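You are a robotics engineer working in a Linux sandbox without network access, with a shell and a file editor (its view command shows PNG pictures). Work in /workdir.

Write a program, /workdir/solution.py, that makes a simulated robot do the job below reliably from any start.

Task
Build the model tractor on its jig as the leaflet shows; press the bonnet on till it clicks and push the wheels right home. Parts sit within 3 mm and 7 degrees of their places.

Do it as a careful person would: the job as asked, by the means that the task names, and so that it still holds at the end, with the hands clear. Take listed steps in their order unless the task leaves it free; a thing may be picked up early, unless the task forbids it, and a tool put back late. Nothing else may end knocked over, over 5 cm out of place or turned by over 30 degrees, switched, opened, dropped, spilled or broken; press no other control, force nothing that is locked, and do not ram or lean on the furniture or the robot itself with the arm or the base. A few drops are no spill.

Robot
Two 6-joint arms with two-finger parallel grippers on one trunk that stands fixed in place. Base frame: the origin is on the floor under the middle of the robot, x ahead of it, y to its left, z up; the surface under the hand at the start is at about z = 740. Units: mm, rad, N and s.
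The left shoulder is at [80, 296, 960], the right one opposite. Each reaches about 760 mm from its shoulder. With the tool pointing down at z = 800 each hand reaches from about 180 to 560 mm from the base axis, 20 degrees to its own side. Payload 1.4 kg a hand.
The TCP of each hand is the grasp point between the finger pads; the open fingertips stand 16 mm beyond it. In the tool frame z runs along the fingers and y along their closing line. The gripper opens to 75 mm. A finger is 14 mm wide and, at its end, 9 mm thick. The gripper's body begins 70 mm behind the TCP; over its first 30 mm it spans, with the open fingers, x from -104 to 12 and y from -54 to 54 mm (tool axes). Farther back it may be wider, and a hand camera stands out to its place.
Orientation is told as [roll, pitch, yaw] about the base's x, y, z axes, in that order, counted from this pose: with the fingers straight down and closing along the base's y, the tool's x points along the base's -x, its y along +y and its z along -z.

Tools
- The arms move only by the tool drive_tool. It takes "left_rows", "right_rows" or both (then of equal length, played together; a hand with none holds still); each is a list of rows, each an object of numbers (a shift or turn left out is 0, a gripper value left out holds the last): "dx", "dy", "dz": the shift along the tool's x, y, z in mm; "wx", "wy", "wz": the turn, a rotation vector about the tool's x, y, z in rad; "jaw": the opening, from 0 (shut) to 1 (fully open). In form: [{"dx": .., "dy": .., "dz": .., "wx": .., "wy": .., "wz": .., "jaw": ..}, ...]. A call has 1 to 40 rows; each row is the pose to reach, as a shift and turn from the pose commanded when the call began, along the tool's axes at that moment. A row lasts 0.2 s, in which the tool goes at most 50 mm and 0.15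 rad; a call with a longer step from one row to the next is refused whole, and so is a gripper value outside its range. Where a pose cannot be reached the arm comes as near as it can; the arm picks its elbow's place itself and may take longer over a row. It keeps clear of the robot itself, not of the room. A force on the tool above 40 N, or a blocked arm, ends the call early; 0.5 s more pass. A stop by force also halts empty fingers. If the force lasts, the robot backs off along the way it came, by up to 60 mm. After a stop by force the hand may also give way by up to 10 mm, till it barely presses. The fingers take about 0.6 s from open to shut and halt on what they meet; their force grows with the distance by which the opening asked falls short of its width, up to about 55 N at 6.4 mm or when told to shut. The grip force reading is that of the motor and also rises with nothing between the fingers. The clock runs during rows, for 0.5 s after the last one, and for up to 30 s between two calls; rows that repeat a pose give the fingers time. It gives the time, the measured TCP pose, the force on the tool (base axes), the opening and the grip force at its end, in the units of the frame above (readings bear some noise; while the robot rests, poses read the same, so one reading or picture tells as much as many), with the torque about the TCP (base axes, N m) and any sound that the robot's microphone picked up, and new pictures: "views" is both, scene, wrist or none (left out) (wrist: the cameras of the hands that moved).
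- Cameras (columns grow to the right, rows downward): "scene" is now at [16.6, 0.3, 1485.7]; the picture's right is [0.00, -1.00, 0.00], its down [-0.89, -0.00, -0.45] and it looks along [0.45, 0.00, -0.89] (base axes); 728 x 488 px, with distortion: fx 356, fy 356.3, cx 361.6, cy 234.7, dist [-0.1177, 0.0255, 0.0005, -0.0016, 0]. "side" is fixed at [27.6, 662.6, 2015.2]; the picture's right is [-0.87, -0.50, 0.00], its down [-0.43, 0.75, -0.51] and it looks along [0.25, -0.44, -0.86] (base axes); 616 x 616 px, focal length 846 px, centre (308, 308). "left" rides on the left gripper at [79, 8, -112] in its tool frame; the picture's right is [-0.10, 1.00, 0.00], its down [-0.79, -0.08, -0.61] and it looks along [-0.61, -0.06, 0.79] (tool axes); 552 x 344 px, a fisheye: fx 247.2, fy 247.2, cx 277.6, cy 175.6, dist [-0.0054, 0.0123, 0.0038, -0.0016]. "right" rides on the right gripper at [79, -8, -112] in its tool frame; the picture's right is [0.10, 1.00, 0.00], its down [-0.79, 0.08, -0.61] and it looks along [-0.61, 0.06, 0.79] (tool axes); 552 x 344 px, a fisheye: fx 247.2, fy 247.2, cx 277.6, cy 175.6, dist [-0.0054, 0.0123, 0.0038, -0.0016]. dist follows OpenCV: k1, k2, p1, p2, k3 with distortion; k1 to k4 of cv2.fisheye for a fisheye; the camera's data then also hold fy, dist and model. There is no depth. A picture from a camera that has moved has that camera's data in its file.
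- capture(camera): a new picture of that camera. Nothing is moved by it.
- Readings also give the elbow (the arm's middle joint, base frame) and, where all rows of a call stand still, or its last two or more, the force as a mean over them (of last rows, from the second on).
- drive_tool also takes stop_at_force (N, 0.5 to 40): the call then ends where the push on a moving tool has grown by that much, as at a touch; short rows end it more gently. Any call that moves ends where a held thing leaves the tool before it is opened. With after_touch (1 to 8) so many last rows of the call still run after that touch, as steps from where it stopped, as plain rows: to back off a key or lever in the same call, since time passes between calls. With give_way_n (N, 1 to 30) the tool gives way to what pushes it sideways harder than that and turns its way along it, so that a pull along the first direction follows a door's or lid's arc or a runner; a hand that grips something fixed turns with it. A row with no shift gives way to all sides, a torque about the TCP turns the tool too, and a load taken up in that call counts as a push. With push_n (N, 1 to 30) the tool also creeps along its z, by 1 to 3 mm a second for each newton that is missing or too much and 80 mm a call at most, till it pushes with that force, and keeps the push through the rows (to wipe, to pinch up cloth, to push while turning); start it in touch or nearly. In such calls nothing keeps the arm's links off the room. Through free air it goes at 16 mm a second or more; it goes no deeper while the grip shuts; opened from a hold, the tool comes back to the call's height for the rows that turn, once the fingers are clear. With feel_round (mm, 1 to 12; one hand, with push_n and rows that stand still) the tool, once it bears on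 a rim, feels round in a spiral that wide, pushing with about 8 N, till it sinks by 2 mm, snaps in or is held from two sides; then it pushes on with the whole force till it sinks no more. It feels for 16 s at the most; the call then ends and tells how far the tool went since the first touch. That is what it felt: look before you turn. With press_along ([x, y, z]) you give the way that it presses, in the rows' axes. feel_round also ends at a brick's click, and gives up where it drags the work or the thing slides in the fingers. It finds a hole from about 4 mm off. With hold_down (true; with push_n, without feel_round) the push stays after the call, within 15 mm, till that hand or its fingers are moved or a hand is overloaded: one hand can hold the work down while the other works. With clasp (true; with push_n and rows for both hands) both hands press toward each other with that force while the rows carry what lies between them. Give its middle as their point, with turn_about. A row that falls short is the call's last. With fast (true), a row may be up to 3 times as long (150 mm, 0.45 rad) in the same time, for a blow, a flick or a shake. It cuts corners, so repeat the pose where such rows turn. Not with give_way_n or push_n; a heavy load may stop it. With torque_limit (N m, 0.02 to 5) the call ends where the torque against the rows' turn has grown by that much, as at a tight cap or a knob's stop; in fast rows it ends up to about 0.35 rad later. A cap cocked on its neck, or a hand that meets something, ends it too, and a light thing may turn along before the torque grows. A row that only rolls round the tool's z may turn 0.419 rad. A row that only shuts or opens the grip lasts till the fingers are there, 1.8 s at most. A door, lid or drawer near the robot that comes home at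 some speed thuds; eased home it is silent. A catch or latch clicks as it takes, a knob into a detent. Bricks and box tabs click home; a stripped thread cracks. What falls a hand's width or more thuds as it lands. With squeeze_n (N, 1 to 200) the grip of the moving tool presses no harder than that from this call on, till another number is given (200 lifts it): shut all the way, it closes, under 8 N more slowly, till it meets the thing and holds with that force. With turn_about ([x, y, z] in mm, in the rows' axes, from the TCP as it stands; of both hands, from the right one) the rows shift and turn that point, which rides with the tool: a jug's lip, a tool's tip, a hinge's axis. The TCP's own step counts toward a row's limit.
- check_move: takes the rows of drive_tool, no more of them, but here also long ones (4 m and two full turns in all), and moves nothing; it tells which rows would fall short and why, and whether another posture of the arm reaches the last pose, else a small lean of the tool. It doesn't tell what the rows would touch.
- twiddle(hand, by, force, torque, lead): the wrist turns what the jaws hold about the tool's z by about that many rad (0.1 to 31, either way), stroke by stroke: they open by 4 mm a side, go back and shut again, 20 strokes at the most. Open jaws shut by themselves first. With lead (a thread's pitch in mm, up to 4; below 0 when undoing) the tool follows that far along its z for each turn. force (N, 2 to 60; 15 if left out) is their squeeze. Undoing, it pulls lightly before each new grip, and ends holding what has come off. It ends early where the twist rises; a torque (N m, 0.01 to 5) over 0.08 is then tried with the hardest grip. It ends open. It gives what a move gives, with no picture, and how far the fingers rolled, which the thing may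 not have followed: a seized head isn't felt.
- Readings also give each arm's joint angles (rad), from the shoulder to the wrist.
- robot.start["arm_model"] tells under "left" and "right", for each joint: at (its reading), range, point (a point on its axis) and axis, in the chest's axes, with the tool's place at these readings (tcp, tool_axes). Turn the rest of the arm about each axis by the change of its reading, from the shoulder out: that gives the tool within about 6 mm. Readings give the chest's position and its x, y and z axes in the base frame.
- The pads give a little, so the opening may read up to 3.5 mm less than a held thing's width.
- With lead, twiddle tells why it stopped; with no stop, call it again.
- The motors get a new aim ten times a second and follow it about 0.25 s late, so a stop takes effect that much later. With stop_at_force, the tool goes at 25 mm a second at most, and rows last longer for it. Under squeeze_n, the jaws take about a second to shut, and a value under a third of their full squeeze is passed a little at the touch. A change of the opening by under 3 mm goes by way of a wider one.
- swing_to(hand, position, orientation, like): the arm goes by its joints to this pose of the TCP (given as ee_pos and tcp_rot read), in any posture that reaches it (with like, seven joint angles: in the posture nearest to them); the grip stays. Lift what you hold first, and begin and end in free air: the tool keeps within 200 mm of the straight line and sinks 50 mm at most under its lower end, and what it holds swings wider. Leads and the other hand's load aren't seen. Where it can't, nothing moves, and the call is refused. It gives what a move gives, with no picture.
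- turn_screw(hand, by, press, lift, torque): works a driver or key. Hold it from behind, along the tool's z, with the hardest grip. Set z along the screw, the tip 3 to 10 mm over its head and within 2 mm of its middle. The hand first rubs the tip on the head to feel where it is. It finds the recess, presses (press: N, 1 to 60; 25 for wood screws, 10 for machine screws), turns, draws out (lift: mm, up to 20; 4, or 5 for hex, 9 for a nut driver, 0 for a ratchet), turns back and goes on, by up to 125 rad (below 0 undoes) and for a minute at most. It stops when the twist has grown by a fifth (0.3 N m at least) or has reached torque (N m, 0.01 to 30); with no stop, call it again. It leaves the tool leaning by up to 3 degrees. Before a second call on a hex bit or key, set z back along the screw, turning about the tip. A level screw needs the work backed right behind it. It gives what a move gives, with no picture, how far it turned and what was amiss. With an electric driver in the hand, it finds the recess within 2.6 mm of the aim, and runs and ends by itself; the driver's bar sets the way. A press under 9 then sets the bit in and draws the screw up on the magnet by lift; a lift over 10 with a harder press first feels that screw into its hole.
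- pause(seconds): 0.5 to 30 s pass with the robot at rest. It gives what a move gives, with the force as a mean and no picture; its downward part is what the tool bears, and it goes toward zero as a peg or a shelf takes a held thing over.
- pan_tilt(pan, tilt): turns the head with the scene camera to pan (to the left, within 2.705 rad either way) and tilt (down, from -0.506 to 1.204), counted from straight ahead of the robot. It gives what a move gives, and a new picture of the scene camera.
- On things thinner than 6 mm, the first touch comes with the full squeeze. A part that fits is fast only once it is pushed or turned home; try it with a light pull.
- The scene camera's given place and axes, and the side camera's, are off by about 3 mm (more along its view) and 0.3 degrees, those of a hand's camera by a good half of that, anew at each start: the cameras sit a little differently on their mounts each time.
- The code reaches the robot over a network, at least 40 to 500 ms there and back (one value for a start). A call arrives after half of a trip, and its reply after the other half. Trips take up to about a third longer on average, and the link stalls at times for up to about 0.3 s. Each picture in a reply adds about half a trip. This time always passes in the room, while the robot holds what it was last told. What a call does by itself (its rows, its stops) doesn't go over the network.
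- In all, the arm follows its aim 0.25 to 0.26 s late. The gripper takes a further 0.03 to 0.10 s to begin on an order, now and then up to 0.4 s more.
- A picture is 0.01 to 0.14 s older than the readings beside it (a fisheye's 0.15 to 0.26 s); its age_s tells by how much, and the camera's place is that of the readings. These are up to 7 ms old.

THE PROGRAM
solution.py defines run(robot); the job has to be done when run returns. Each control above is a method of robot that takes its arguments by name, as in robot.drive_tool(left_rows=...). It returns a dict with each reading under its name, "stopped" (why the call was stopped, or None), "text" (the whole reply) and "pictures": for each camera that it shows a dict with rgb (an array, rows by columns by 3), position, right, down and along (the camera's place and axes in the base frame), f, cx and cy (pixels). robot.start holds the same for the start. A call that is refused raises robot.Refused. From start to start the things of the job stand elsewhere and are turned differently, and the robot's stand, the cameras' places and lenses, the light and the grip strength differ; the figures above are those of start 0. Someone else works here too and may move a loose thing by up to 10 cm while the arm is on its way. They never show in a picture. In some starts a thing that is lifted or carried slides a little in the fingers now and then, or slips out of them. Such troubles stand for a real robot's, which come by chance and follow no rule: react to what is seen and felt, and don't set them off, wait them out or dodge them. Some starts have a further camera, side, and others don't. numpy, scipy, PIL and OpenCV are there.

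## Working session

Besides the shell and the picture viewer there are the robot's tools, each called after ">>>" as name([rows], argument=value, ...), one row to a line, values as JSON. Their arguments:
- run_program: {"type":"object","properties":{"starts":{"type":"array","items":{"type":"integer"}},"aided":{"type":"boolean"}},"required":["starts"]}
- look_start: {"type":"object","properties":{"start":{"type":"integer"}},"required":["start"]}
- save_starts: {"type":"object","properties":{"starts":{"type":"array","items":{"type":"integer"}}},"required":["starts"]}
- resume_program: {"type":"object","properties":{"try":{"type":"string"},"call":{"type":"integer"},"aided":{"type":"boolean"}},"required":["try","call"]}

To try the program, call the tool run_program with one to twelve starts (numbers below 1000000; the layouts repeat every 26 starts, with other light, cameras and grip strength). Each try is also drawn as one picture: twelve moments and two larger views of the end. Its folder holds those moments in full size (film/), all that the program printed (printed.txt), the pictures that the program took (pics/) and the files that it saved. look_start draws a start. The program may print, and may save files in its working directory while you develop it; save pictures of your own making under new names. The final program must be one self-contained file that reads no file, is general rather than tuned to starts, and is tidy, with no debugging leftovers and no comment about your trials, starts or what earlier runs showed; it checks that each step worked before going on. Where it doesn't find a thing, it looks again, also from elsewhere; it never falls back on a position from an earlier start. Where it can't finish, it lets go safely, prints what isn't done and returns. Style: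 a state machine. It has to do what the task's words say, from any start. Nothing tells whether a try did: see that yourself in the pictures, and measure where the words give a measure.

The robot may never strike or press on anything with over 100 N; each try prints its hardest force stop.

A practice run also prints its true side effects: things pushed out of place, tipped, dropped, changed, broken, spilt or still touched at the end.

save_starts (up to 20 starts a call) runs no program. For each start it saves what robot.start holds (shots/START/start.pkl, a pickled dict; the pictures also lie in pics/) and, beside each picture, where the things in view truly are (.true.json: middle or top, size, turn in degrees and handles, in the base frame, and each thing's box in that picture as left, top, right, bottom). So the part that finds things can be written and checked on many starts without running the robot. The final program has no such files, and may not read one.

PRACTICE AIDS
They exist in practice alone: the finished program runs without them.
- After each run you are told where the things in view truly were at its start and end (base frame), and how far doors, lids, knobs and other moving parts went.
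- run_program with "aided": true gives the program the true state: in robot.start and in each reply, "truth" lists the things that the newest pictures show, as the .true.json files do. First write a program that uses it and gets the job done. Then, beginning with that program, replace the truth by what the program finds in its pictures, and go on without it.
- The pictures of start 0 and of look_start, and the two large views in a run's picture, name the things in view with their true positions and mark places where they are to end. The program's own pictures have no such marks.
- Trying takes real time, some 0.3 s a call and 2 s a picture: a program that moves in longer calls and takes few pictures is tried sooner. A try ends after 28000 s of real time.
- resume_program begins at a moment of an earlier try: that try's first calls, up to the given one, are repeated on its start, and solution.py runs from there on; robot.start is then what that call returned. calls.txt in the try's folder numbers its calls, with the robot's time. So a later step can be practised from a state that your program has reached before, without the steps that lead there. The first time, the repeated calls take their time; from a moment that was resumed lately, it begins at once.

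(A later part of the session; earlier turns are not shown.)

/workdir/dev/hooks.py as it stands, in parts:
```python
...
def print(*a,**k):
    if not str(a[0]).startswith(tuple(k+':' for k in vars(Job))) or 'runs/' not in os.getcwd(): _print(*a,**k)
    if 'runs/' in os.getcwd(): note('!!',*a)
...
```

```bash
cd /workdir && python3 - <<'E'
import json,glob
for f in glob.glob('/workdir/shots/21/pics/*.true.json'):
    for t in json.load(open(f))['things']:
        if 'leaflet' in t['name']: print(f,t)
E
grep -n "^\[" runs/048_start333/log.txt | awk '{printf "%s ", $0}' | cut -c1-2500
```

```text
1:[0] set_up radiator 11:[38] choose radiator 13:[39] examine radiator 16:[47] take radiator 23:[58] insert radiator 25:[64] enter radiator 28:[72] push_home radiator 32:[80] release radiator 35:[86] tick_off radiator 37:[86] choose engine 39:[91] examine engine 43:[97] take engine 50:[108] insert engine 52:[116] enter engine 55:[124] push_home engine 57:[128] release engine 60:[134] tick_off engine 62:[134] choose bonnet 64:[139] examine bonnet 67:[145] take bonnet 74:[156] insert bonnet 76:[162] enter bonnet 79:[170] push_home bonnet 82:[174] release bonnet 85:[180] tick_off bonnet 87:[180] choose exhaust 90:[185] take exhaust 97:[196] insert exhaust 100:[202] enter exhaust 103:[210] push_home exhaust 105:[214] release exhaust 108:[220] tick_off exhaust 110:[220] choose seat 112:[225] examine seat 115:[233] take seat 118:[238] recover seat 119:[238] choose seat 122:[241] examine seat 125:[247] take seat 133:[260] hand_over seat 140:[271] recover seat 144:[287] hand_over seat 153:[304] hand_over seat 161:[321] insert seat 163:[329] enter seat 167:[341] push_home seat 169:[345] release seat 172:[351] tick_off seat 174:[351] choose steering wheel 176:[356] examine steering wheel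 179:[362] take steering wheel 185:[371] insert steering wheel 187:[377] enter steering wheel 190:[385] push_home steering wheel 194:[397] release steering wheel 197:[403] tick_off steering wheel 199:[403] choose mudguard, right 204:[408] examine mudguard, right 207:[416] take mudguard, right 213:[425] hand_over mudguard, right 221:[440] insert mudguard, right 223:[448] enter mudguard, right 226:[456] push_home mudguard, right 228:[460] release mudguard, right 231:[466] tick_off mudguard, right 233:[466] choose mudguard, left 235:[471] examine mudguard, left 238:[477] take mudguard, left 246:[488] hand_over mudguard, left 254:[503] insert mudguard, left 256:[511] enter mudguard, left 259:[519] push_home mudguard, left 261:[523] release mudguard, left 264:[529] tick_off mudguard, left 266:[529] choose front wheel, right 270:[534] examine front wheel, right 273:[540] take front wheel, right 280:[551] insert front wheel, right 282:[557] enter front wheel, right 286:[569] push_home front wheel, right 288:[573] release front wheel, right 291:[579] tick_off front wheel, right 293:[579] choose front wheel, left 295:[584] examine front wheel, left 299:[590] take front wheel, left 305:[601] hand_over front wheel, left 313:[618] insert front wheel, left 315:[628] enter front wheel, left 318:[6
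```

```bash
cd /workdir && sed -n '160,300p' runs/048_start330/log.txt | cut -c1-170
```

```text
  refit (-0.2 0.2 0.0|-0.5 0.1 0.0) 0.77 179 pics/346_left.png
  reach [2.7 0.7 1.2] [ 0.  -0.5  0.1]
  reach [-0.3  1.1  0.4] [-0.1 -0.   0.1]
  width 32.2 of 33.8 (-0.5 -0.6 0.6|0.3 -0.0 0.3)
  grip (0.2 0.7 1.1|-0.6 -0.4 -0.0) [57.5 51.2 18.6 57.5] 169 pics/354_left.png
  plan 0.0 insert/left
[314] insert steering wheel
  grip (-0.1 -0.7 0.6|-0.4 -0.4 0.0) [53.  52.5 37.4 51.9] 212 pics/361_right.png
  finds (-0.0 -0.7 0.6|-0.6 -0.5 0.0) 0.53 > 0.53 210 2
[320] enter steering wheel
  hover [0.1 0.5 15.9|-0.2 0.0 0.2] 0.53 0.61 bias [ 0.3  0.2 -0.4] [ 0.  -0.1  0.2] (0.0 -0.2 0.0|-0.0 0.0 0.1) 2
  leaning 0.44 0.61 (-2.5 -0.2 1.2|0.1 4.1 0.2)
  peck [0. 0. 0.] 1.3 [-1.1  1.8  0.1] [-0.2 1.8 12.7|-0.5 -4.8 0.2] 0.54 0.61 pics/369_right.png
  peck [ 0.3  0.  -0. ] 1.7 [ 0.2  0.7 -0. ] [0.3 0.7 13.0|-0.2 -0.6 -0.1] 0.53 0.59 pics/373_right.png
  wiggle 1.6 [ 5.7 -0.8 -0. ] 0.52 0.60 (0.5 -0.4 -0.0|0.0 0.0 0.1)
  peck [ 0.3 -0.3  0. ] 1.8 [-1.  -1.2  0. ] [-1.0 -1.2 13.1|-0.7 -0.2 0.1] 0.54 0.62 pics/382_right.png
  leaning 0.41 0.58 (4.4 -0.2 2.0|0.1 -6.5 -0.0)
  wiggle -8.5 [ 9.8 -0.3  1.1] 0.41 0.58 (4.4 -0.2 2.0|0.1 -6.5 -0.0)
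  peck [-0.3 -0.4  0. ] 2.0 [-0.1  0.2  0. ] [-0.1 0.2 13.3|0.0 -0.3 -0.4] 0.54 0.53 pics/390_right.png
  wiggle 1.4 [ 5.2 -0.7  0. ] 0.53 0.62 (0.3 -0.5 0.0|-0.0 -0.0 0.2)
  peck [-0.3 -0.7  0. ] 1.8 [-1.6 -2.1  0. ] [-1.6 -2.1 13.1|-0.3 -0.1 0.1] 0.55 0.60 pics/398_right.png
  peck [-0.3 -0.7  0. ] 2.0 [-0.8  0.2  0. ] [-0.7 0.2 13.3|-0.2 -0.4 -0.2] 0.52 0.54 pics/402_right.png
  leaning 0.47 0.58 (2.6 -0.4 1.2|0.0 -4.2 -0.0)
  grip (-0.1 0.3 -0.1|0.2 0.2 0.0) [37.3 37.4 31.  36.6] 203 pics/407_right.png
  finds (-0.1 -2.8 1.2|-2.8 -0.1 0.0) 0.37 > 0.38 198 2
  wiggle -6.0 [ 6.4 -0.6  0. ] 0.37 0.47 (-0.4 -0.2 -0.1|0.0 -0.3 -0.2)
  leaning 0.51 0.62 (-1.3 -0.3 1.0|0.1 2.6 0.0)
  peck [-0.1 -0.9  0. ] 2.0 [-0.5  0.3  0. ] [-0.4 0.3 13.3|0.1 -0.8 -0.3] 0.53 0.51 pics/411_right.png
  wiggle 1.5 [ 5.6 -1.1  0. ] 0.53 0.62 (-0.1 -0.4 -0.0|0.0 -0.0 0.2)
  leaning 0.51 0.61 (-0.8 -0.4 1.1|0.1 2.0 -0.0)
  peck [-0.1 -0.9  0. ] 2.0 [-0.8 -1.2  0. ] [-0.7 -1.2 13.3|-0.7 -0.4 -0.1] 0.52 0.51 pics/419_right.png
  wiggle 1.6 [ 6.  -2.9 -0. ] 0.54 0.61 (0.1 -0.5 0.1|-0.0 0.0 0.1)
  peck [ 0.5 -0.7  0. ] 1.8 [-1.5 -0.7  0. ] [-1.5 -0.7 13.1|-0.3 -0.1 0.1] 0.54 0.60 pics/427_right.png
  peck [ 0.5 -0.7  0. ] 1.7 [-0.2 -0.8  0. ] [-0.2 -0.8 13.0|-0.3 -0.3 -0.1] 0.54 0.61 pics/432_right.png
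  wiggle 0.9 [ 7.8 -3.2  0. ] 0.53 0.60 (-0.3 -0.0 0.0|0.0 -0.1 -0.2)
!! enter: the steering wheel does not go in
[392] recover steering wheel
  grip (-0.5 -0.6 -1.1|0.7 0.1 -0.0) [58.3 57.9 57.7 57. ] 237 pics/442_right.png
  board [-0.2  0.1] 0.02
  plan 2.5 insert/left
[403] insert steering wheel
  grip (0.4 1.0 0.9|-0.3 -0.0 0.0) [57.1 56.8 38.  56.1] 215 pics/453_right.png
[409] enter steering wheel
  hover [0.5 0.5 16.0|0.2 0.3 -0.1] 0.57 0.59 bias [ 0.8  0.3 -0.4] [ 0.2  0.1 -0.1] (-0.4 0.2 0.0|0.0 0.0 -0.2) 2
  peck [0. 0. 0.] -4.4 [0.4 0.5 0. ] [0.4 0.5 6.9|0.6 0.2 0.1] 0.54 0.57 pics/461_right.png
[417] push_home steering wheel
  pressed 5 [0.3 0.6 0.7|0.3 -0.3 0.2] 0.54 0.58 [8.8, -4.1, 0.9] base (-0.2 0.2 0.1|0.0 -0.0 -0.4) pics/465_right.png
[421] release steering wheel
  leaves 26.0 0.0 [12.5 12.5 13.6 15.4 19.  22.  22.  22. ]
  seating steering wheel [-0.6 0.3 0.8|0.3 1.5 3.3] 0.57 276 pics/471_right.png
[427] tick_off steering wheel
   truth chassis [520.0, 50.0, 816.0] -90.0 0
[427] choose mudguard, right
  board [-0.2  0.1] 0.01
  plan 8.9 take/left hand_over/left insert/right
  plan 12.6 take/left hand_over/left insert/right
  plan 12.6 take/left hand_over/left insert/right
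  plan 8.9 take/left hand_over/left insert/right
[432] take mudguard, right
  refit (0.1 0.1 -0.1|-0.3 -0.1 0.0) 0.74 150 pics/480_left.png
  reach [ 0.7  0.1 -1.2] [0.2 0.1 0.1]
  width 1.7 of 3.0 (-0.3 -0.8 -0.8|-0.2 -0.0 0.2)
  grip (0.2 0.6 -0.0|-0.3 0.1 -0.0) [71.1 69.8 66.9 71.1] 134 pics/486_left.png
  plan 7.6 hand_over/left insert/right
[441] hand_over mudguard, right
  grip (-0.4 0.1 -0.3|-0.2 0.0 -0.1) [75.6 74.4 72.8 75.2] 133 pics/490_left.png
  refit (1.1 2.3 -0.5|-0.3 -1.1 0.9) 0.85 77 pics/493_right.png
  reach [0.2 3.2 2.1] [-0.1 -0.8  0.4]
  reach [ 0.1 -0.9  1.2] [-0.2 -0.1  0.1]
  width 17.7 of 18.4 (0.8 1.2 1.3|-0.1 -0.1 0.1)
  grip (-0.1 -2.0 -1.3|0.5 0.0 0.1) [77.8 53.5 51.3 77.8] 74 pics/503_right.png
  plan 3.3 insert/right
[457] insert mudguard, right
  grip (-0.4 -0.1 1.8|0.5 0.2 0.2) [68.5 67.7 67.8 68.4] 138 pics/511_left.png
[465] enter mudguard, right
  hover [-0.4 2.9 19.4|-0.3 -0.2 0.4] 0.68 0.67 bias [-0.5  3.   4.4] [-0.  -0.6  0.4] (-0.3 0.3 -0.1|-0.0 0.0 -0.4) 2
  peck [0. 0. 0.] -1.9 [ 0.2  0.4 -0. ] [0.2 0.4 8.1|0.2 0.1 -0.2] 0.68 0.65 pics/519_left.png
  wiggle -9.7 [ 0.2  1.3 -0. ] 0.68 0.63 (0.2 0.6 0.0|-0.0 0.1 0.3)
[477] push_home mudguard, right
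  pressed 5 [0.6 -0.0 0.4|-1.2 -1.2 0.4] 0.69 0.58 [-9.8, -1.0, 2.4] base (-0.1 0.2 -0.1|0.0 0.3 0.3) pics/528_left.png
[481] release mudguard, right
  leaves 3.5 0.35 [ 0.3  1.5  1.5  4.3 10.1 16.  21.6 22. ]
  seating mudguard, right [-0.6 0.3 1.3|0.4 5.2 -0.1] 0.75 160 pics/534_left.png
[487] tick_off mudguard, right
   truth chassis [520.0, 50.0, 816.0] -90.0 0
[487] choose mudguard, left
  board [-0.1  0.2] -0.01
[492] examine mudguard, left
  identify mudguard mudguard q0.87 e0.77 (182.7 210.7 2.1|12.9 -89.1 13.1)
  plan 9.7 take/left insert/left
  plan 9.7 take/left insert/left
[500] take mudguard, left
  refit (-0.3 0.1 0.1|-0.5 0.2 -0.3) 0.72 136 pics/550_left.png
  reach [2.9 0.7 0.2] [-0.2 -0.9 -0.2]
  reach [ 1.3 -0.2  0.7] [ 0.3 -0.1  0.1]
  width 2.2 of 3.0 (0.4 -1.6 0.2|0.1 0.0 0.0)
  grip (-0.0 -0.7 0.4|0.8 0.2 -1.1) [61.9 62.9 56.1 61.9] 119 pics/558_left.png
  plan 1.6 insert/left
[511] insert mudguard, left
  grip (1.7 3.0 -0.1|1.6 -0.6 -2.5) [70.5 69.7 60.8 68.5] 249 pics/567_right.png
[519] enter mudguard, left
  hover [1.0 -0.2 11.4|0.8 1.2 0.0] 0.74 0.56 bias [ 1.5 -0.9 -3.2] [ 1.1  1.1 -0.2] (-0.2 -0.4 0.1|-0.0 0.0 -0.4) 2
  leaning 0.24 0.53 (10.7 -0.1 4.7|-0.2 -12.9 -0.8)
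  peck [0. 0. 0.] -11.5 [-16.7   4.2  -3.8] [-16.3 4.2 -5.3|4.4 16.6 1.9] 0.73 0.53 pics/575_right.png
!! enter: the mudguard does not go in
[527] recover mudguard, left
  tight
[531] level mudguard, left
  leaning 0.28 0.57 (10.1 0.2 4.1|-0.1 -12.5 -0.5)
  tractor [55.5 55.6 53.1 55.6 55.7 11.5] (10.4 0.3 4.3|-0.0 -12.8 -0.5)
  lean [-12.8   0.1] True (10.4 0.3 4.3|-0.0 -12.8 -0.5) right pics/590_right.png
!! the chassis does not sit on its jig
  refit (1.0 0.4 -0.9|0.1 0.5 -0.5) 0.65 120 pics/593_right.png
  reach [-0.9  0.7 -2.4] [-0.1  0.4  0.4]
  reach [-0.2 -0.2  0.3] [ 0.1 -0.2 -0.1]
  width 36.0 of 36.2 (-0.1 -0.4 0.4|-0.1 0.1 0.1)
  levelled [1.1 3.0 5.8|0.6 -0.5 -0.4]
[557] recover mudguard, left
[557] level mudguard, left
  leaning 0.28 0.54 (12.8 -0.0 4.8|0.1 -14.4 -1.5)
  tractor [53.1 52.9 52.9 17.6 17.5 16.3] (12.5 -0.0 4.5|0.1 -14.1 -1.7)
  lean [-14.1   0.1] True (12.5 -0.0 4.5|0.1 -14.1 -1.7) right pics/615_right.png
!! the chassis does not sit on its jig
  refit (-0.0 0.6 -0.2|-0.4 0.0 -0.0) 0.69 123 pics/618_right.png
  reach [-2.   0.9 -2.1] [0.  0.4 0.1]
  reach [ 0.9 -0.9  0.2] [ 0.  -0.1 -0.1]
  width 35.8 of 36.2 (-1.1 0.5 0.8|0.2 -0.0 0.1)
  levelled [-3.5 2.5 1.9|1.9 -5.9 0.8]
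[582] recover mudguard, left
[582] level mudguard, left
  tractor [55.9 56.3 22.  56.2 56.2 22.2] (-0.0 -0.2 -0.0|0.1 -0.3 0.3)
  lean [-0.3 -0.1] False (-0.0 -0.2 -0.0|0.1 -0.3 0.3) False pics/641_right.png
[590] recover mudguard, left
  grip (-2.1 -3.2 0.5|-0.0 0.3 2.3) [69.6 70.2 69.2 64. ] 223 pics/645_right.png
  board [ 4.1 -1. ] 0.36
  plan 5.5 put_down/left insert/left
[599] put_down mudguard, left
  grip (0.8 0.4 -0.3|-0.4 0.3 0.2) [69.6 68.4 31.8 61.9] 117 pics/653_left.png
  down (0.4 1.3 -0.4|-0.1 0.0 0.5)
  leaves 26.0 -0.35 [ 1.7  7.4 12.4 13.6 16.7 21.  22.  22. ]
  identify mudguard mudguard q0.87 e0.76 (-17.1 217.5 2.0|0.8 -89.8 1.0)
```

```bash
cd /workdir && sed -n '505,600p' runs/048_start330/log.txt | cut -c1-170; grep -l leaflet shots/*/pics/*.true.json | head -40 | while read f; do python3 -c "
import json,sys
for t in json.load(open('$f'))['things']:
    if 'leaflet' in t['name']: print('$f',t['centre'],t['yaw'])"; done
```

```text
  seating mudguard, left [0.8 0.4 0.7|0.6 -5.5 0.1] 0.74 293 pics/1046_left.png
  seating seat [1.0 0.6 0.6|-0.3 -1.4 0.2] 0.71 191 pics/1046_left.png
  seating steering wheel [-0.6 -0.2 0.7|-1.7 2.7 -45.9] 0.60 517 pics/1046_left.png
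  seating exhaust [0.0 -0.1 0.3|0.0 3.0 -0.2] 0.57 202 pics/1046_left.png
[987] check steering wheel
  seating steering wheel [-0.3 -0.4 0.6|-1.1 1.1 -44.6] 0.65 477 pics/1052_left.png
[993] grip_again steering wheel
!! the steering wheel is not right home
  refit (0.4 0.1 -0.6|0.2 -0.0 -0.0) 0.45 170 pics/1057_right.png
  reach [-1.7 -0.8 -3.5] [-0.3  0.4 -0. ]
  reach [-0.4 -2.9 -3.3] [-0.2  0.4 -0.1]
!! grip_again: the right hand does not get to its place
[1003] recover steering wheel
[1006] check steering wheel
  leaning 0.44 0.41 (-1.1 -0.2 0.7|-0.1 1.2 -0.1)
  seating steering wheel [-0.2 -0.3 0.3|-1.3 1.3 -44.6] 0.55 489 pics/1073_right.png
[1013] grip_again steering wheel
!! the steering wheel is not right home
  refit (0.1 -0.1 -0.1|0.4 0.2 -0.1) 0.59 182 pics/1076_right.png
  reach [1.4 0.5 0.2] [-0.1 -0.3 -0.4]
  width 31.4 of 33.8 (0.7 -0.1 -0.3|-0.4 0.1 -0.2)
[1019] push_home steering wheel
  leaning 0.40 0.41 (-1.0 -0.3 0.7|-0.1 1.3 0.1)
  grip (0.3 -0.3 -0.1|-0.4 -0.4 0.0) [53.  53.2 21.1 52.7] 172 pics/1084_right.png
  finds (3.2 -3.0 -1.8|-1.4 -1.3 0.0) 0.53 > 0.57 161 1
  pressed 5 [-0.2 -0.0 0.7|0.8 -0.4 0.3] 0.53 0.40 [-6.3, -3.0, -0.4] base (0.6 0.2 0.0|-0.0 0.0 0.1) pics/1084_right.png
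[1024] release steering wheel
  leaves 13.0 0.0 [ 5.7  6.6  8.6 11.9 16.8 21.6 22.  22. ]
  leaning 0.43 0.40 (2.2 -0.1 0.8|0.1 -1.7 -0.1)
  seating steering wheel [0.0 0.4 0.4|-1.2 2.1 -22.2] 0.57 181 pics/1089_right.png
[1029] check steering wheel
  leaning 0.47 0.44 (-1.0 0.5 0.3|-0.4 0.7 0.2)
  seating steering wheel [-0.5 -0.2 0.5|-0.5 1.9 -24.0] 0.52 417 pics/1095_right.png
[1035] grip_again steering wheel
!! the steering wheel is not right home
  refit (-0.3 -0.4 0.1|0.2 0.5 0.1) 0.57 177 pics/1098_right.png
  reach [ 1.8 -0.5  1. ] [ 0.3 -0.1 -0.1]
  reach [-0.7 -1.4 -0.9] [-0.1  0.2 -0.1]
  width 31.3 of 33.8 (-5.0 -0.4 0.0|0.4 -0.7 0.0)
[1043] push_home steering wheel
  leaning 0.40 0.37 (-2.3 -0.2 0.4|-0.1 1.8 -0.4)
  grip (0.7 -0.8 -0.7|-2.5 -1.2 -0.0) [45.  46.2 17.7 44.5] 183 pics/1108_right.png
  finds (2.0 -3.0 -1.7|-4.0 -1.9 -0.0) 0.46 > 0.50 184 1
  pressed 5 [0.3 1.6 0.4|2.9 -1.9 1.1] 0.46 0.40 [-10.8, -5.0, -0.9] base (-0.1 0.3 -0.0|-0.0 0.0 -0.3) pics/1108_right.png
[1048] release steering wheel
  leaves 19.0 0.0 [ 5.9  8.8 11.2 14.9 19.2 22.  22.  22. ]
  leaning 0.40 0.36 (-2.5 -0.2 0.8|-0.0 2.5 -0.5)
  seating steering wheel [0.4 0.5 0.2|-1.7 1.4 7.5] 0.55 182 pics/1113_right.png
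[1053] check steering wheel
  leaning 0.47 0.45 (0.9 0.4 0.5|-0.1 -1.6 -0.2)
  seating steering wheel [-0.2 0.3 0.3|-1.3 1.3 9.5] 0.50 490 pics/1120_right.png
[1059] tick_off steering wheel
   truth chassis [516.0, 51.0, 816.0] -91.0 0
[1059] choose 
[1059] inspect 
  leaning 0.50 0.49 (-1.1 0.3 0.3|0.0 0.7 -0.4)
  seating rear wheel, left [-5.7 0.4 -1.2|-1.1 -0.1 -0.1] 0.61 423 pics/1132_right.png
  seating rear wheel, right [-0.5 0.6 -1.0|-1.1 0.1 -0.3] 0.57 190 pics/1132_right.png
  seating bonnet [-0.2 0.1 -0.2|-0.2 -0.1 -0.3] 0.70 390 pics/1132_right.png
  seating front wheel, right [0.3 0.0 -0.2|0.3 -0.6 0.9] 0.83 33 pics/1132_right.png
  seating front wheel, left [-1.2 -0.2 -0.3|0.5 -0.5 -0.9] 0.74 316 pics/1132_right.png
  seating mudguard, right [0.2 0.2 0.4|0.2 3.4 -0.7] 0.73 205 pics/1132_right.png
  seating mudguard, left [0.6 0.6 1.1|0.3 -5.2 0.4] 0.68 272 pics/1132_right.png
  seating seat [0.9 0.5 0.7|-0.5 -1.0 0.5] 0.65 195 pics/1132_right.png
  seating steering wheel [-0.4 0.3 0.7|-0.3 2.0 11.5] 0.61 487 pics/1132_right.png
  seating exhaust [0.1 0.0 0.7|0.3 3.0 0.0] 0.55 180 pics/1132_right.png
[1071] check rear wheel, left
  seating rear wheel, left [-6.3 0.0 -0.1|1.3 -0.1 -0.4] 0.65 353 pics/1138_right.png
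[1077] grip_again rear wheel, left
!! the rear wheel is not right home
  refit (-0.4 -0.3 -0.3|0.0 -0.1 0.5) 0.78 99 pics/1143_right.png
  reach [-0.6 -1.4 -0.4] [-0.2 -0.1 -0.1]
  width 20.9 of 20.5 (1.9 1.5 0.6|0.1 0.3 -0.1)
[1085] push_home rear wheel, left
  grip (-0.0 -0.2 -0.1|-0.2 0.1 0.0) [65.8 65.2 64.6 65.5] 72 pics/1149_right.png
  pressed 3 [-0.2 -0.2 -0.0|-0.2 -0.7 -1.2] 0.66 0.54 [-4.7, -0.7, 2.5] base (0.6 0.1 0.0|-0.0 0.0 0.3) pics/1149_right.png
[1088] release rear wheel, left
  leaves 26.0 -0.35 [ 2.8  7.5 12.4 12.4 13.3 16.4 20.7 22. ]
  seating rear wheel, left [-0.7 -0.4 -0.2|-0.1 0.6 -0.0] 0.77 79 pics/1154_right.png
[1093] tick_off rear wheel, left
   truth chassis [517.0, 51.0, 816.0] -90.0 0
[1093] choose 
[1093] inspect 
  seating rear wheel, left [0.4 -0.0 -1.1|-0.6 -0.9 -0.4] 0.63 249 pics/1168_left.png
  seating rear wheel, right [0.2 0.6 -1.0|-0.9 -0.4 0.0] 0.59 179 pics/1168_left.png
  seating bonnet [0.1 0.2 -0.2|0.0 -0.8 -0.0] 0.71 417 pics/1168_left.png
  seating front wheel, right [1.4 0.8 -0.4|-0.1 -0.4 -3.7] 0.74 18 pics/1168_left.png
  seating front wheel, left [-1.5 -0.2 -0.3|0.6 -0.2 0.2] 0.76 309 pics/1168_left.png
  seating mudguard, right [0.3 -0.2 0.4|-0.1 3.4 -0.1] 0.72 232 pics/1168_left.png
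  seating mudguard, left [0.3 0.4 0.6|0.4 -4.8 0.6] 0.74 259 pics/1168_left.png
  seating seat [0.4 0.3 0.9|-0.5 -0.7 0.8] 0.67 261 pics/1168_left.png
  seating steering wheel [0.0 0.2 0.5|-0.4 1.4 8.6] 0.61 595 pics/1168_left.png
  seating exhaust [0.1 0.1 0.8|0.1 3.3 -0.1] 0.56 216 pics/1168_left.png
[1106] finish steering wheel
!! not done: steering wheel
shots/20/pics/000_left.true.json [695.0, 100.0, 873.0] -90.0
shots/20/pics/000_right.true.json [695.0, 100.0, 873.0] -90.0
shots/20/pics/000_scene.true.json [695.0, 100.0, 873.0] -90.0
shots/20/pics/000_side.true.json [695.0, 100.0, 873.0] -90.0
shots/29/pics/000_left.true.json [695.0, -50.0, 873.0] -90.0
shots/29/pics/000_right.true.json [695.0, -50.0, 873.0] -90.0
shots/29/pics/000_scene.true.json [695.0, -50.0, 873.0] -90.0
shots/29/pics/000_side.true.json [695.0, -50.0, 873.0] -90.0
shots/315/pics/000_left.true.json [695.0, -50.0, 873.0] -90.0
shots/315/pics/000_right.true.json [695.0, -50.0, 873.0] -90.0
shots/315/pics/000_scene.true.json [695.0, -50.0, 873.0] -90.0
shots/315/pics/000_side.true.json [695.0, -50.0, 873.0] -90.0
```

```bash
cd /workdir && grep -c "chassis is not where" runs/04[045]_*/log.txt | grep -v ":0" | tr '\n' ' '; for s in 324 325 326 329 331 332; do echo == $s; grep -B6 -A6 "chassis is not where" runs/048_start$s/log.txt | cut -c1-175 | head -28; done
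```

```text
runs/040_start222/log.txt:3 runs/044_start275/log.txt:1 == 324
  hover [-1.2 -0.6 7.5|0.1 0.1 -0.2] 0.70 0.66 bias [-0.9 -0.5 -2.8] [ 0.1  0.2 -0.1] (0.1 -0.1 0.2|0.1 -0.0 0.0) 2
  peck [0. 0. 0.] -0.0 [0.7 0.4 0. ] [0.7 0.4 5.8|0.3 0.1 0.3] 0.69 0.65 pics/089_right.png
  leaning 0.26 0.66 (-7.4 -0.6 4.1|-0.5 10.1 -0.3)
  wiggle -2.9 [ 1.  -0.4 -0.2] 0.71 0.66 (-7.4 -0.6 4.1|-0.5 10.1 -0.3)
[76] push_home radiator
  leaning 0.24 0.25 (0.7 -6.7 3.9|-4.1 0.8 0.2)
!! push_home: the chassis is not where it was
[80] recover radiator
  grip (-0.6 -0.3 -0.5|0.2 0.1 0.2) [70.4 70.3 69.7 70.6] 191 pics/105_right.png
  board [-0.2 -0. ] 0.06
  plan 2.6 insert/left
[91] insert radiator
  grip (0.3 0.2 0.8|-0.0 0.6 -0.0) [72.8 72.6 49.6 73.1] 177 pics/118_right.png
[97] enter radiator
  hover [0.9 -0.9 11.5|-0.1 0.2 -0.3] 0.70 0.67 bias [ 0.7 -0.8  0.7] [-0.1  0.1 -0.2] (-0.1 0.3 0.1|0.1 -0.0 -0.0) 2
  peck [0. 0. 0.] -3.8 [-0.1  0.1 -0. ] [-0.1 0.1 2.0|-0.0 -0.4 -0.1] 0.75 0.67 pics/126_right.png
[105] push_home radiator
  leaning 0.23 0.30 (-11.7 0.2 5.7|-0.1 16.7 0.4)
!! push_home: the chassis is not where it was
[109] recover radiator
  grip (-0.2 -0.0 -0.4|0.2 0.2 0.1) [73.9 73.8 75.1 74.6] 144 pics/137_right.png
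  board [-0.2  0. ] 0.03
  plan 5.1 insert/left
  plan 3.8 put_down/left insert/left
[120] put_down radiator
--
  reach [-0.9 -1.3 -4.5] [-0.   0.4  0.1]
  reach [1.7 0.5 2.5] [ 0.2 -0.4 -0.2]
== 325
  refit (0.1 0.0 -0.4|0.6 -0.8 0.0) 0.63 162 pics/904_right.png
  reach [ 0.2 -1.8 -2.5] [-0.1 -0.1 -0.4]
  reach [ 0.6 -0.5 -1.2] [0.  0.3 0.1]
  width 32.3 of 33.8 (-1.2 -0.2 -0.1|0.5 -0.1 0.0)
[856] push_home steering wheel
  leaning 0.26 0.26 (-0.3 2.2 2.3|2.0 -0.1 0.1)
!! push_home: the chassis is not where it was
[861] recover steering wheel
[863] level steering wheel
  tractor [61.2 58.9 57.5 60.2 61.3 61.5] (0.1 0.6 0.1|0.1 0.0 -0.0)
  lean [ 0.  -0.1] False (0.1 0.6 0.1|0.1 0.0 -0.0) False pics/925_left.png
[871] recover steering wheel
  grip (0.0 0.5 0.7|0.1 -0.3 0.0) [52.  51.3 48.5 52. ] 276 pics/929_left.png
== 326
  refit (0.2 -0.4 -0.9|-0.0 -0.5 -0.0) 0.55 169 pics/724_right.png
  reach [-0.4 -0.6 -3.3] [-0.4  0.3  0. ]
  reach [0.1 0.5 1. ] [ 0.1 -0.3  0.1]
  width 31.4 of 33.8 (0.5 -0.2 0.3|0.0 0.1 0.3)
[676] push_home steering wheel
  leaning 0.21 0.20 (0.5 2.5 2.3|2.0 0.2 0.2)
!! push_home: the chassis is not where it was
[679] recover steering wheel
[681] level steering wheel
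  tractor [54.8 53.2 54.5 54.2 36.4 54.4] (0.6 -0.2 -0.3|0.2 -0.1 0.3)
  lean [-0.1 -0.2] False (0.6 -0.2 -0.3|0.2 -0.1 0.3) False pics/743_left.png
[689] recover steering wheel
  grip (0.1 -0.0 -0.2|-2.6 -0.9 0.0) [56.8 56.6 55.4 56.8] 234 pics/749_left.png
== 329
  refit (-0.1 0.1 -0.5|0.3 0.5 0.0) 0.50 170 pics/789_right.png
  reach [-0.6  0.2 -2.4] [-0.2  0.1 -0. ]
  reach [ 0.7 -0.2  0.4] [ 0.1 -0.   0. ]
  width 32.0 of 33.8 (-0.4 0.2 0.6|0.1 -0.0 0.1)
[741] push_home steering wheel
  leaning 0.27 0.27 (1.0 1.7 2.4|2.0 0.2 -0.1)
!! push_home: the chassis is not where it was
[746] recover steering wheel
[748] level steering wheel
  tractor [58.9 55.7 59.1 58.9 55.7 56. ] (0.9 -0.3 -0.0|0.0 -0.3 0.3)
  lean [-0.3 -0. ] False (0.9 -0.3 -0.0|0.0 -0.3 0.3) False pics/809_left.png
[756] recover steering wheel
  grip (0.9 -0.7 0.2|-0.3 -0.1 0.0) [67.5 67.5 46.4 67.5] 236 pics/813_left.png
== 331
  refit (-0.1 -0.4 -0.7|-0.2 -0.5 -0.1) 0.42 165 pics/836_right.png
  reach [-2.  -0.2 -3. ] [0.2 0.2 0.1]
  reach [ 1.3 -0.5  0.1] [-0.1 -0.2 -0.3]
  width 31.1 of 33.8 (-0.1 1.3 0.6|-0.3 -0.1 -0.0)
[788] push_home steering wheel
  leaning 0.22 0.19 (0.5 2.8 2.3|2.0 0.2 0.2)
!! push_home: the chassis is not where it was
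[793] recover steering wheel
[795] level steering wheel
  tractor [59.4 59.9 59.4 20.6 21.2 56.6] (0.2 -0.3 -0.0|0.2 0.0 0.3)
  lean [ 0.  -0.2] False (0.2 -0.3 -0.0|0.2 0.0 0.3) False pics/856_left.png
[803] recover steering wheel
  grip (-0.0 -0.3 -0.3|-1.3 -0.5 -0.0) [54.7 54.1 48.3 54.7] 215 pics/860_left.png
== 332
!! the steering wheel is not right home
  refit (0.2 -0.1 -0.5|-0.2 -0.0 -0.0) 0.51 161 pics/750_right.png
  reach [-0.3 -1.  -0.3] [-0.2  0.   0.3]
  width 31.3 of 33.8 (-1.5 -0.1 0.6|0.3 -0.1 0.4)
[700] push_home steering wheel
  leaning 0.17 0.15 (3.5 0.3 1.3|-0.1 -2.6 0.1)
!! push_home: the chassis is not where it was
[703] recover steering wheel
[705] level steering wheel
  leaning 0.47 0.45 (-0.3 -0.3 0.5|0.0 0.6 0.1)
  tractor [47.1 44.7 45.3 47.5 21.4 43.9] (0.7 -0.2 0.2|0.2 -0.3 0.3)
  lean [-0.2 -0.2] False (0.7 -0.2 0.2|0.2 -0.3 0.3) False pics/766_left.png
[713] recover steering wheel
```

```bash
cd /workdir; ls; ls src dev | head -100; wc -l src/*; grep -n "grip_again\|post_observer\|not where it was" src/*
```

```text
__pycache__
dev
mont.py
pics
runs
shots
solution.py
src
start0
v
dev:
80_old.py
a0.py
a1.py
a10.py
a2.py
a3.py
a4.py
a5.py
a6.py
a7.py
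a8.py
a9.py
b1.py
b10.py
b11.py
b2.py
b3.py
b4.py
b5.py
b6.py
b7.py
b8.py
b9.py
c1.py
c2.py
c3.py
c4.py
c5.py
c6.py
c7.py
c8.py
cams020.pkl
chassisP.pkl
colours.pkl
d1.py
d2.py
d3.py
d4.py
d5.py
d6.py
d7.py
e1.py
e2.py
e3.py
e4.py
e5.py
e6.py
ed.py
f1.py
f10.py
f2.py
f3.py
f4.py
f5.py
f6.py
f7.py
f8.py
f9.py
final_v1.py
final_v2.py
g1.py
g2.py
g3.py
g4.py
grip.pkl
hooks.py
lg.sh
lib.py
lint.py
loc.py
m_chassis.py
m_parts.py
mfit.py
mk.py
old_sight.py
p1.py
p1a.py
p2.py
p2a.py
p2b.py
partsP.pkl
pr.py
r1.py
r2.py
r3.py
r4.py
r5.py
r6.py
r7.py
r8.py
r9.py
rec_52.pkl
rec_64.pkl
replay.py
s1.py
s2.py
s3.py
s4.py
s5.py
    17 src/00_head.py
   130 src/10_geometry.py
    80 src/20_kinematics.py
    73 src/25_calibration.py
   188 src/30_mat.py
   179 src/40_shape.py
    98 src/45_models.py
    25 src/47_slots.py
   148 src/50_sight.py
   209 src/52_search.py
   110 src/55_world.py
   188 src/60_arm.py
   381 src/65_cell.py
   205 src/68_survey.py
   382 src/70_plan.py
   223 src/80_hands.py
   164 src/85_fitting.py
   247 src/90_job.py
  3047 total
src/80_hands.py:46:            raise Setback(f'the {thing.kind} is not where it was')
src/85_fitting.py:73:            raise Setback(f'the {self.slot.on} is not where it was')
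src/85_fitting.py:84:    def post_observer(self):
src/85_fitting.py:100:        self.post_observer()
src/90_job.py:60:            return 'grip_again'
src/90_job.py:156:        return 'tick_off' if verdict == 'home' or self.repairs.count(slot.name) >= REPAIRS_PER_PART else 'grip_again'
src/90_job.py:158:    def grip_again(self):
```

```bash
cd /workdir; cat src/90_job.py
```

```text
# ----------------------------------------------------------------------------------------------
# The job as a state machine: each state does one step, checks it, and names the state to follow
# ----------------------------------------------------------------------------------------------
SETBACKS_PER_STEP, LEVELLINGS_PER_STEP, REPAIRS_PER_PART = 15, 6, 4
TURN_PER_REPAIR = 22.0  # degrees; the hand has no room for more between the parts


class Job:
    def __init__(self, robot):
        self.cell = Cell(robot)
        self.survey, self.hands = Survey(self.cell), Hands(self.cell)
        self.todo, self.repairs, self.setbacks, self.levellings = list(SLOTS), [], 0, 0
        self.ready = self.clearing = False
        self.part = self.step = self.fitting = None

    def advance(self, state):
        try:
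            return getattr(self, state)()
        except (Setback, self.cell.robot.Refused) as trouble:
            print(f'{state}: {trouble}')
            self.setbacks += 1
            return 'recover' if self.setbacks <= SETBACKS_PER_STEP else 'give_up'

    @property
    def wants_levelling(self):
        cell = self.cell
        return cell.askew and cell.thing('bonnet').slot and self.levellings < LEVELLINGS_PER_STEP

    def settle(self):
        """The arms have done what they were at."""
        for arm in self.cell.arms:
            arm.aim = arm.retreat = None

    def reopen(self, thing):
        """Puts a fitted part back at the head of the list, unless it was seen to often enough."""
        if self.repairs.count(thing.slot.name) >= REPAIRS_PER_PART:
            return False
        self.repairs.append(thing.slot.name)
        self.todo, self.part, thing.slot = [thing.slot, *self.todo], thing, None
        return True

    def set_up(self):
        cell, survey = self.cell, self.survey
        for arm in cell.arms:
            cell.follow(arm, [arm.home], 32)
        survey.find_board()
        survey.take_stock()
        for arm in cell.arms:
            survey.calibrate(arm)
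        survey.find_chassis()
        self.ready = True
        return 'choose'

    def choose(self):
        cell, self.clearing = self.cell, False
        bonnet = cell.thing('bonnet')
        if self.wants_levelling:
            return 'level'
        if bonnet.slot and not cell.latched and self.reopen(bonnet):
            return 'grip_again'
        if not self.todo:
            return 'inspect'
        self.survey.take_stock()
        parts = [thing for thing in cell.loose() if thing.kind == self.todo[0].kind]
        found = [thing for thing in parts if thing.place is not None]
        if not found:
            self.survey.search(parts[0])
            return 'choose'
        self.part = min(found, key=lambda thing: len(found) > 1 and Plan(cell, thing, self.todo[0]).price)
        return 'plan' if self.part.examined else 'examine'

    def examine(self):
        self.survey.examine(self.part)
        return 'plan'

    def plan(self):
        cell, part = self.cell, self.part
        self.settle()
        if self.clearing:
            self.step = easiest_rest(cell, part) if part.hand else easiest_take(cell, part, EZ * LIFT)
        else:
            self.step = Plan(cell, part, self.todo[0]).step
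        if self.step:
            return self.step.kind
        if self.clearing:
            return 'give_up'
        self.setbacks += 1
        return 'make_room' if self.setbacks <= SETBACKS_PER_STEP else 'give_up'

    def make_room(self):
        """No grasp will do: the part, or a neighbour in its way, is set down elsewhere; or the part is nudged."""
        cell, part = self.cell, self.part
        self.clearing = True
        if part.hand:
            return 'plan'
        neighbours = [thing for thing in cell.loose() if thing is not part and thing.place is not None]
        for thing in sorted(neighbours, key=lambda thing: size(thing.middle - part.middle))[:4]:
            place, thing.place = thing.place, None
            helps, thing.place = Plan(cell, part, self.todo[0]).step, place
            if helps:
                self.part = thing
                return 'plan' if thing.examined else 'examine'
        if part.kind not in HOLDERS:
            self.step = easiest_take(cell, part, EZ * LIFT) or easiest_nudge(cell, part)
            if self.step:
                return self.step.kind
        part.examined = False
        raise Setback(f'no grasp takes the {part.kind} to its place')

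    def nudge(self):
        self.hands.nudge(self.part, self.step)
        self.clearing = False
        return 'examine'

    def take(self):
        self.hands.take(self.part, self.step)
        return 'plan'

    def hand_over(self):
        self.hands.hand_over(self.part, self.step)
        return 'plan'

    def put_down(self):
        self.hands.put_down(self.part, self.step.place)
        self.survey.examine(self.part)
        return 'choose' if self.clearing else 'plan'

    def insert(self):
        self.fitting = Fitting(self.hands, self.part, self.todo[0], self.step.place)
        self.fitting.approach()
        return 'level' if self.cell.leans and self.wants_levelling else 'enter'

    def enter(self):
        self.fitting.enter()
        return 'push_home'

    def push_home(self):
        self.fitting.push_home()
        return 'release'

    def release(self):
        self.hands.let_go(self.part)
        if self.survey.seating(self.part, self.todo[0], self.fitting.look()) == 'home':
            return 'tick_off'
        return 'check'

    def check(self):
        """A closer look at a part that may or may not be in its slot."""
        part, slot = self.part, self.todo[0]
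        pts = cube(self.cell.slot_pose(slot)[0][:3, 3], 15)
        views = self.survey.look_over(pts, ((0.3, -0.7, -0.7), (0.3, 0.7, -0.7)))
        verdict = self.survey.seating(part, slot, views)
        if verdict == 'away':
            part.forget()
            raise Setback(f'the {part.kind} is not in its slot')
        return 'tick_off' if verdict == 'home' or self.repairs.count(slot.name) >= REPAIRS_PER_PART else 'grip_again'

    def grip_again(self):
        cell, part, slot = self.cell, self.part, self.todo[0]
        print(f'the {part.kind} is not right home')
        self.repairs.append(slot.name)
        step = easiest_take(cell, part, cell.slot_pose(slot)[1])
        if step is None:
            return 'tick_off'
        self.hands.grip(part, step)
        seat = turned_toward(part.pose, cell.nearest_seat(slot, part.pose), TURN_PER_REPAIR)
        self.fitting = Fitting(self.hands, part, slot, seat)
        return 'push_home'

    def tick_off(self):
        self.settle()
        self.part.slot, self.part = self.todo.pop(0), None
        self.setbacks = self.levellings = 0
        return 'choose'

    def level(self):
        """The chassis has been disturbed. Where it has not settled on its jig again, it is put back."""
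        cell, bonnet = self.cell, self.cell.thing('bonnet')
        self.levellings += 1
        cell.park(*cell.arms)
        self.survey.find_tractor()
        step = (cell.leans or cell.off_jig) and easiest_take(cell, bonnet, 4 * EZ)
        note('  lean', cell.lean, cell.askew, show(cell.chassis.pose), step and step.arm.side, cell.robot.file)
        cell.askew = bool(step)
        if step:
            print('the chassis does not sit on its jig')
            self.hands.level(bonnet, step)
            self.settle()
        return 'recover'

    def inspect(self):
        """Looks the whole tractor over, and sees again to a part that has come out of place."""
        self.cell.park(*self.cell.arms)
        views = self.survey.look_over(cube((0, 0, 30), 70), ((0.7, 0, -0.7), (0, -0.7, -0.7), (0, 0.7, -0.7)))
        if self.wants_levelling:
            return 'level'
        amiss = [thing for thing in self.cell.things[1:] if thing.slot and not thing.slot.covered
                 and (self.survey.seating(thing, thing.slot, views) != 'home' or thing.slot.clicks > self.cell.latched)]
        if any(self.reopen(thing) for thing in amiss):
            return 'check'
        self.todo = [thing.slot for thing in amiss]
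        return 'finish'

    def recover(self):
        cell, part = self.cell, self.part
        for arm in cell.arms:
            self.hands.withdraw(arm)
        if not self.ready:
            return 'set_up'
        if self.wants_levelling:
            return 'level'
        if cell.askew:
            cell.place_base(cell.chassis, pose())
        if part and part.hand:
            self.clearing |= not self.hands.finds_grip(part)
            cell.park(*cell.arms)
            cell.look_from_head()
            return 'plan'
        if part and part.place is not None and not part.examined:
            slot = self.todo[0]
            if apart(part.place, cell.slot_pose(slot)[0])[0] < slot.depth + 25:
                return 'check'
            if part.overview is None:
                part.forget()
        return 'choose'

    def give_up(self):
        """Sets down what is held, where it can."""
        for arm in self.cell.arms:
            with suppress(Setback, self.cell.robot.Refused):
                self.hands.withdraw(arm)
                held = self.cell.held_by(arm)
                step = held and easiest_rest(self.cell, held)
                if step:
                    self.hands.put_down(held, step.place)
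        return 'finish'

    def finish(self):
        with suppress(Setback, self.cell.robot.Refused):
            self.cell.park(*self.cell.arms)
        print('not done: ' + '; '.join(slot.name for slot in self.todo) if self.todo else 'the tractor is built')


def run(robot):
    job, state = Job(robot), 'set_up'
    while state:
        state = job.advance(state)
```

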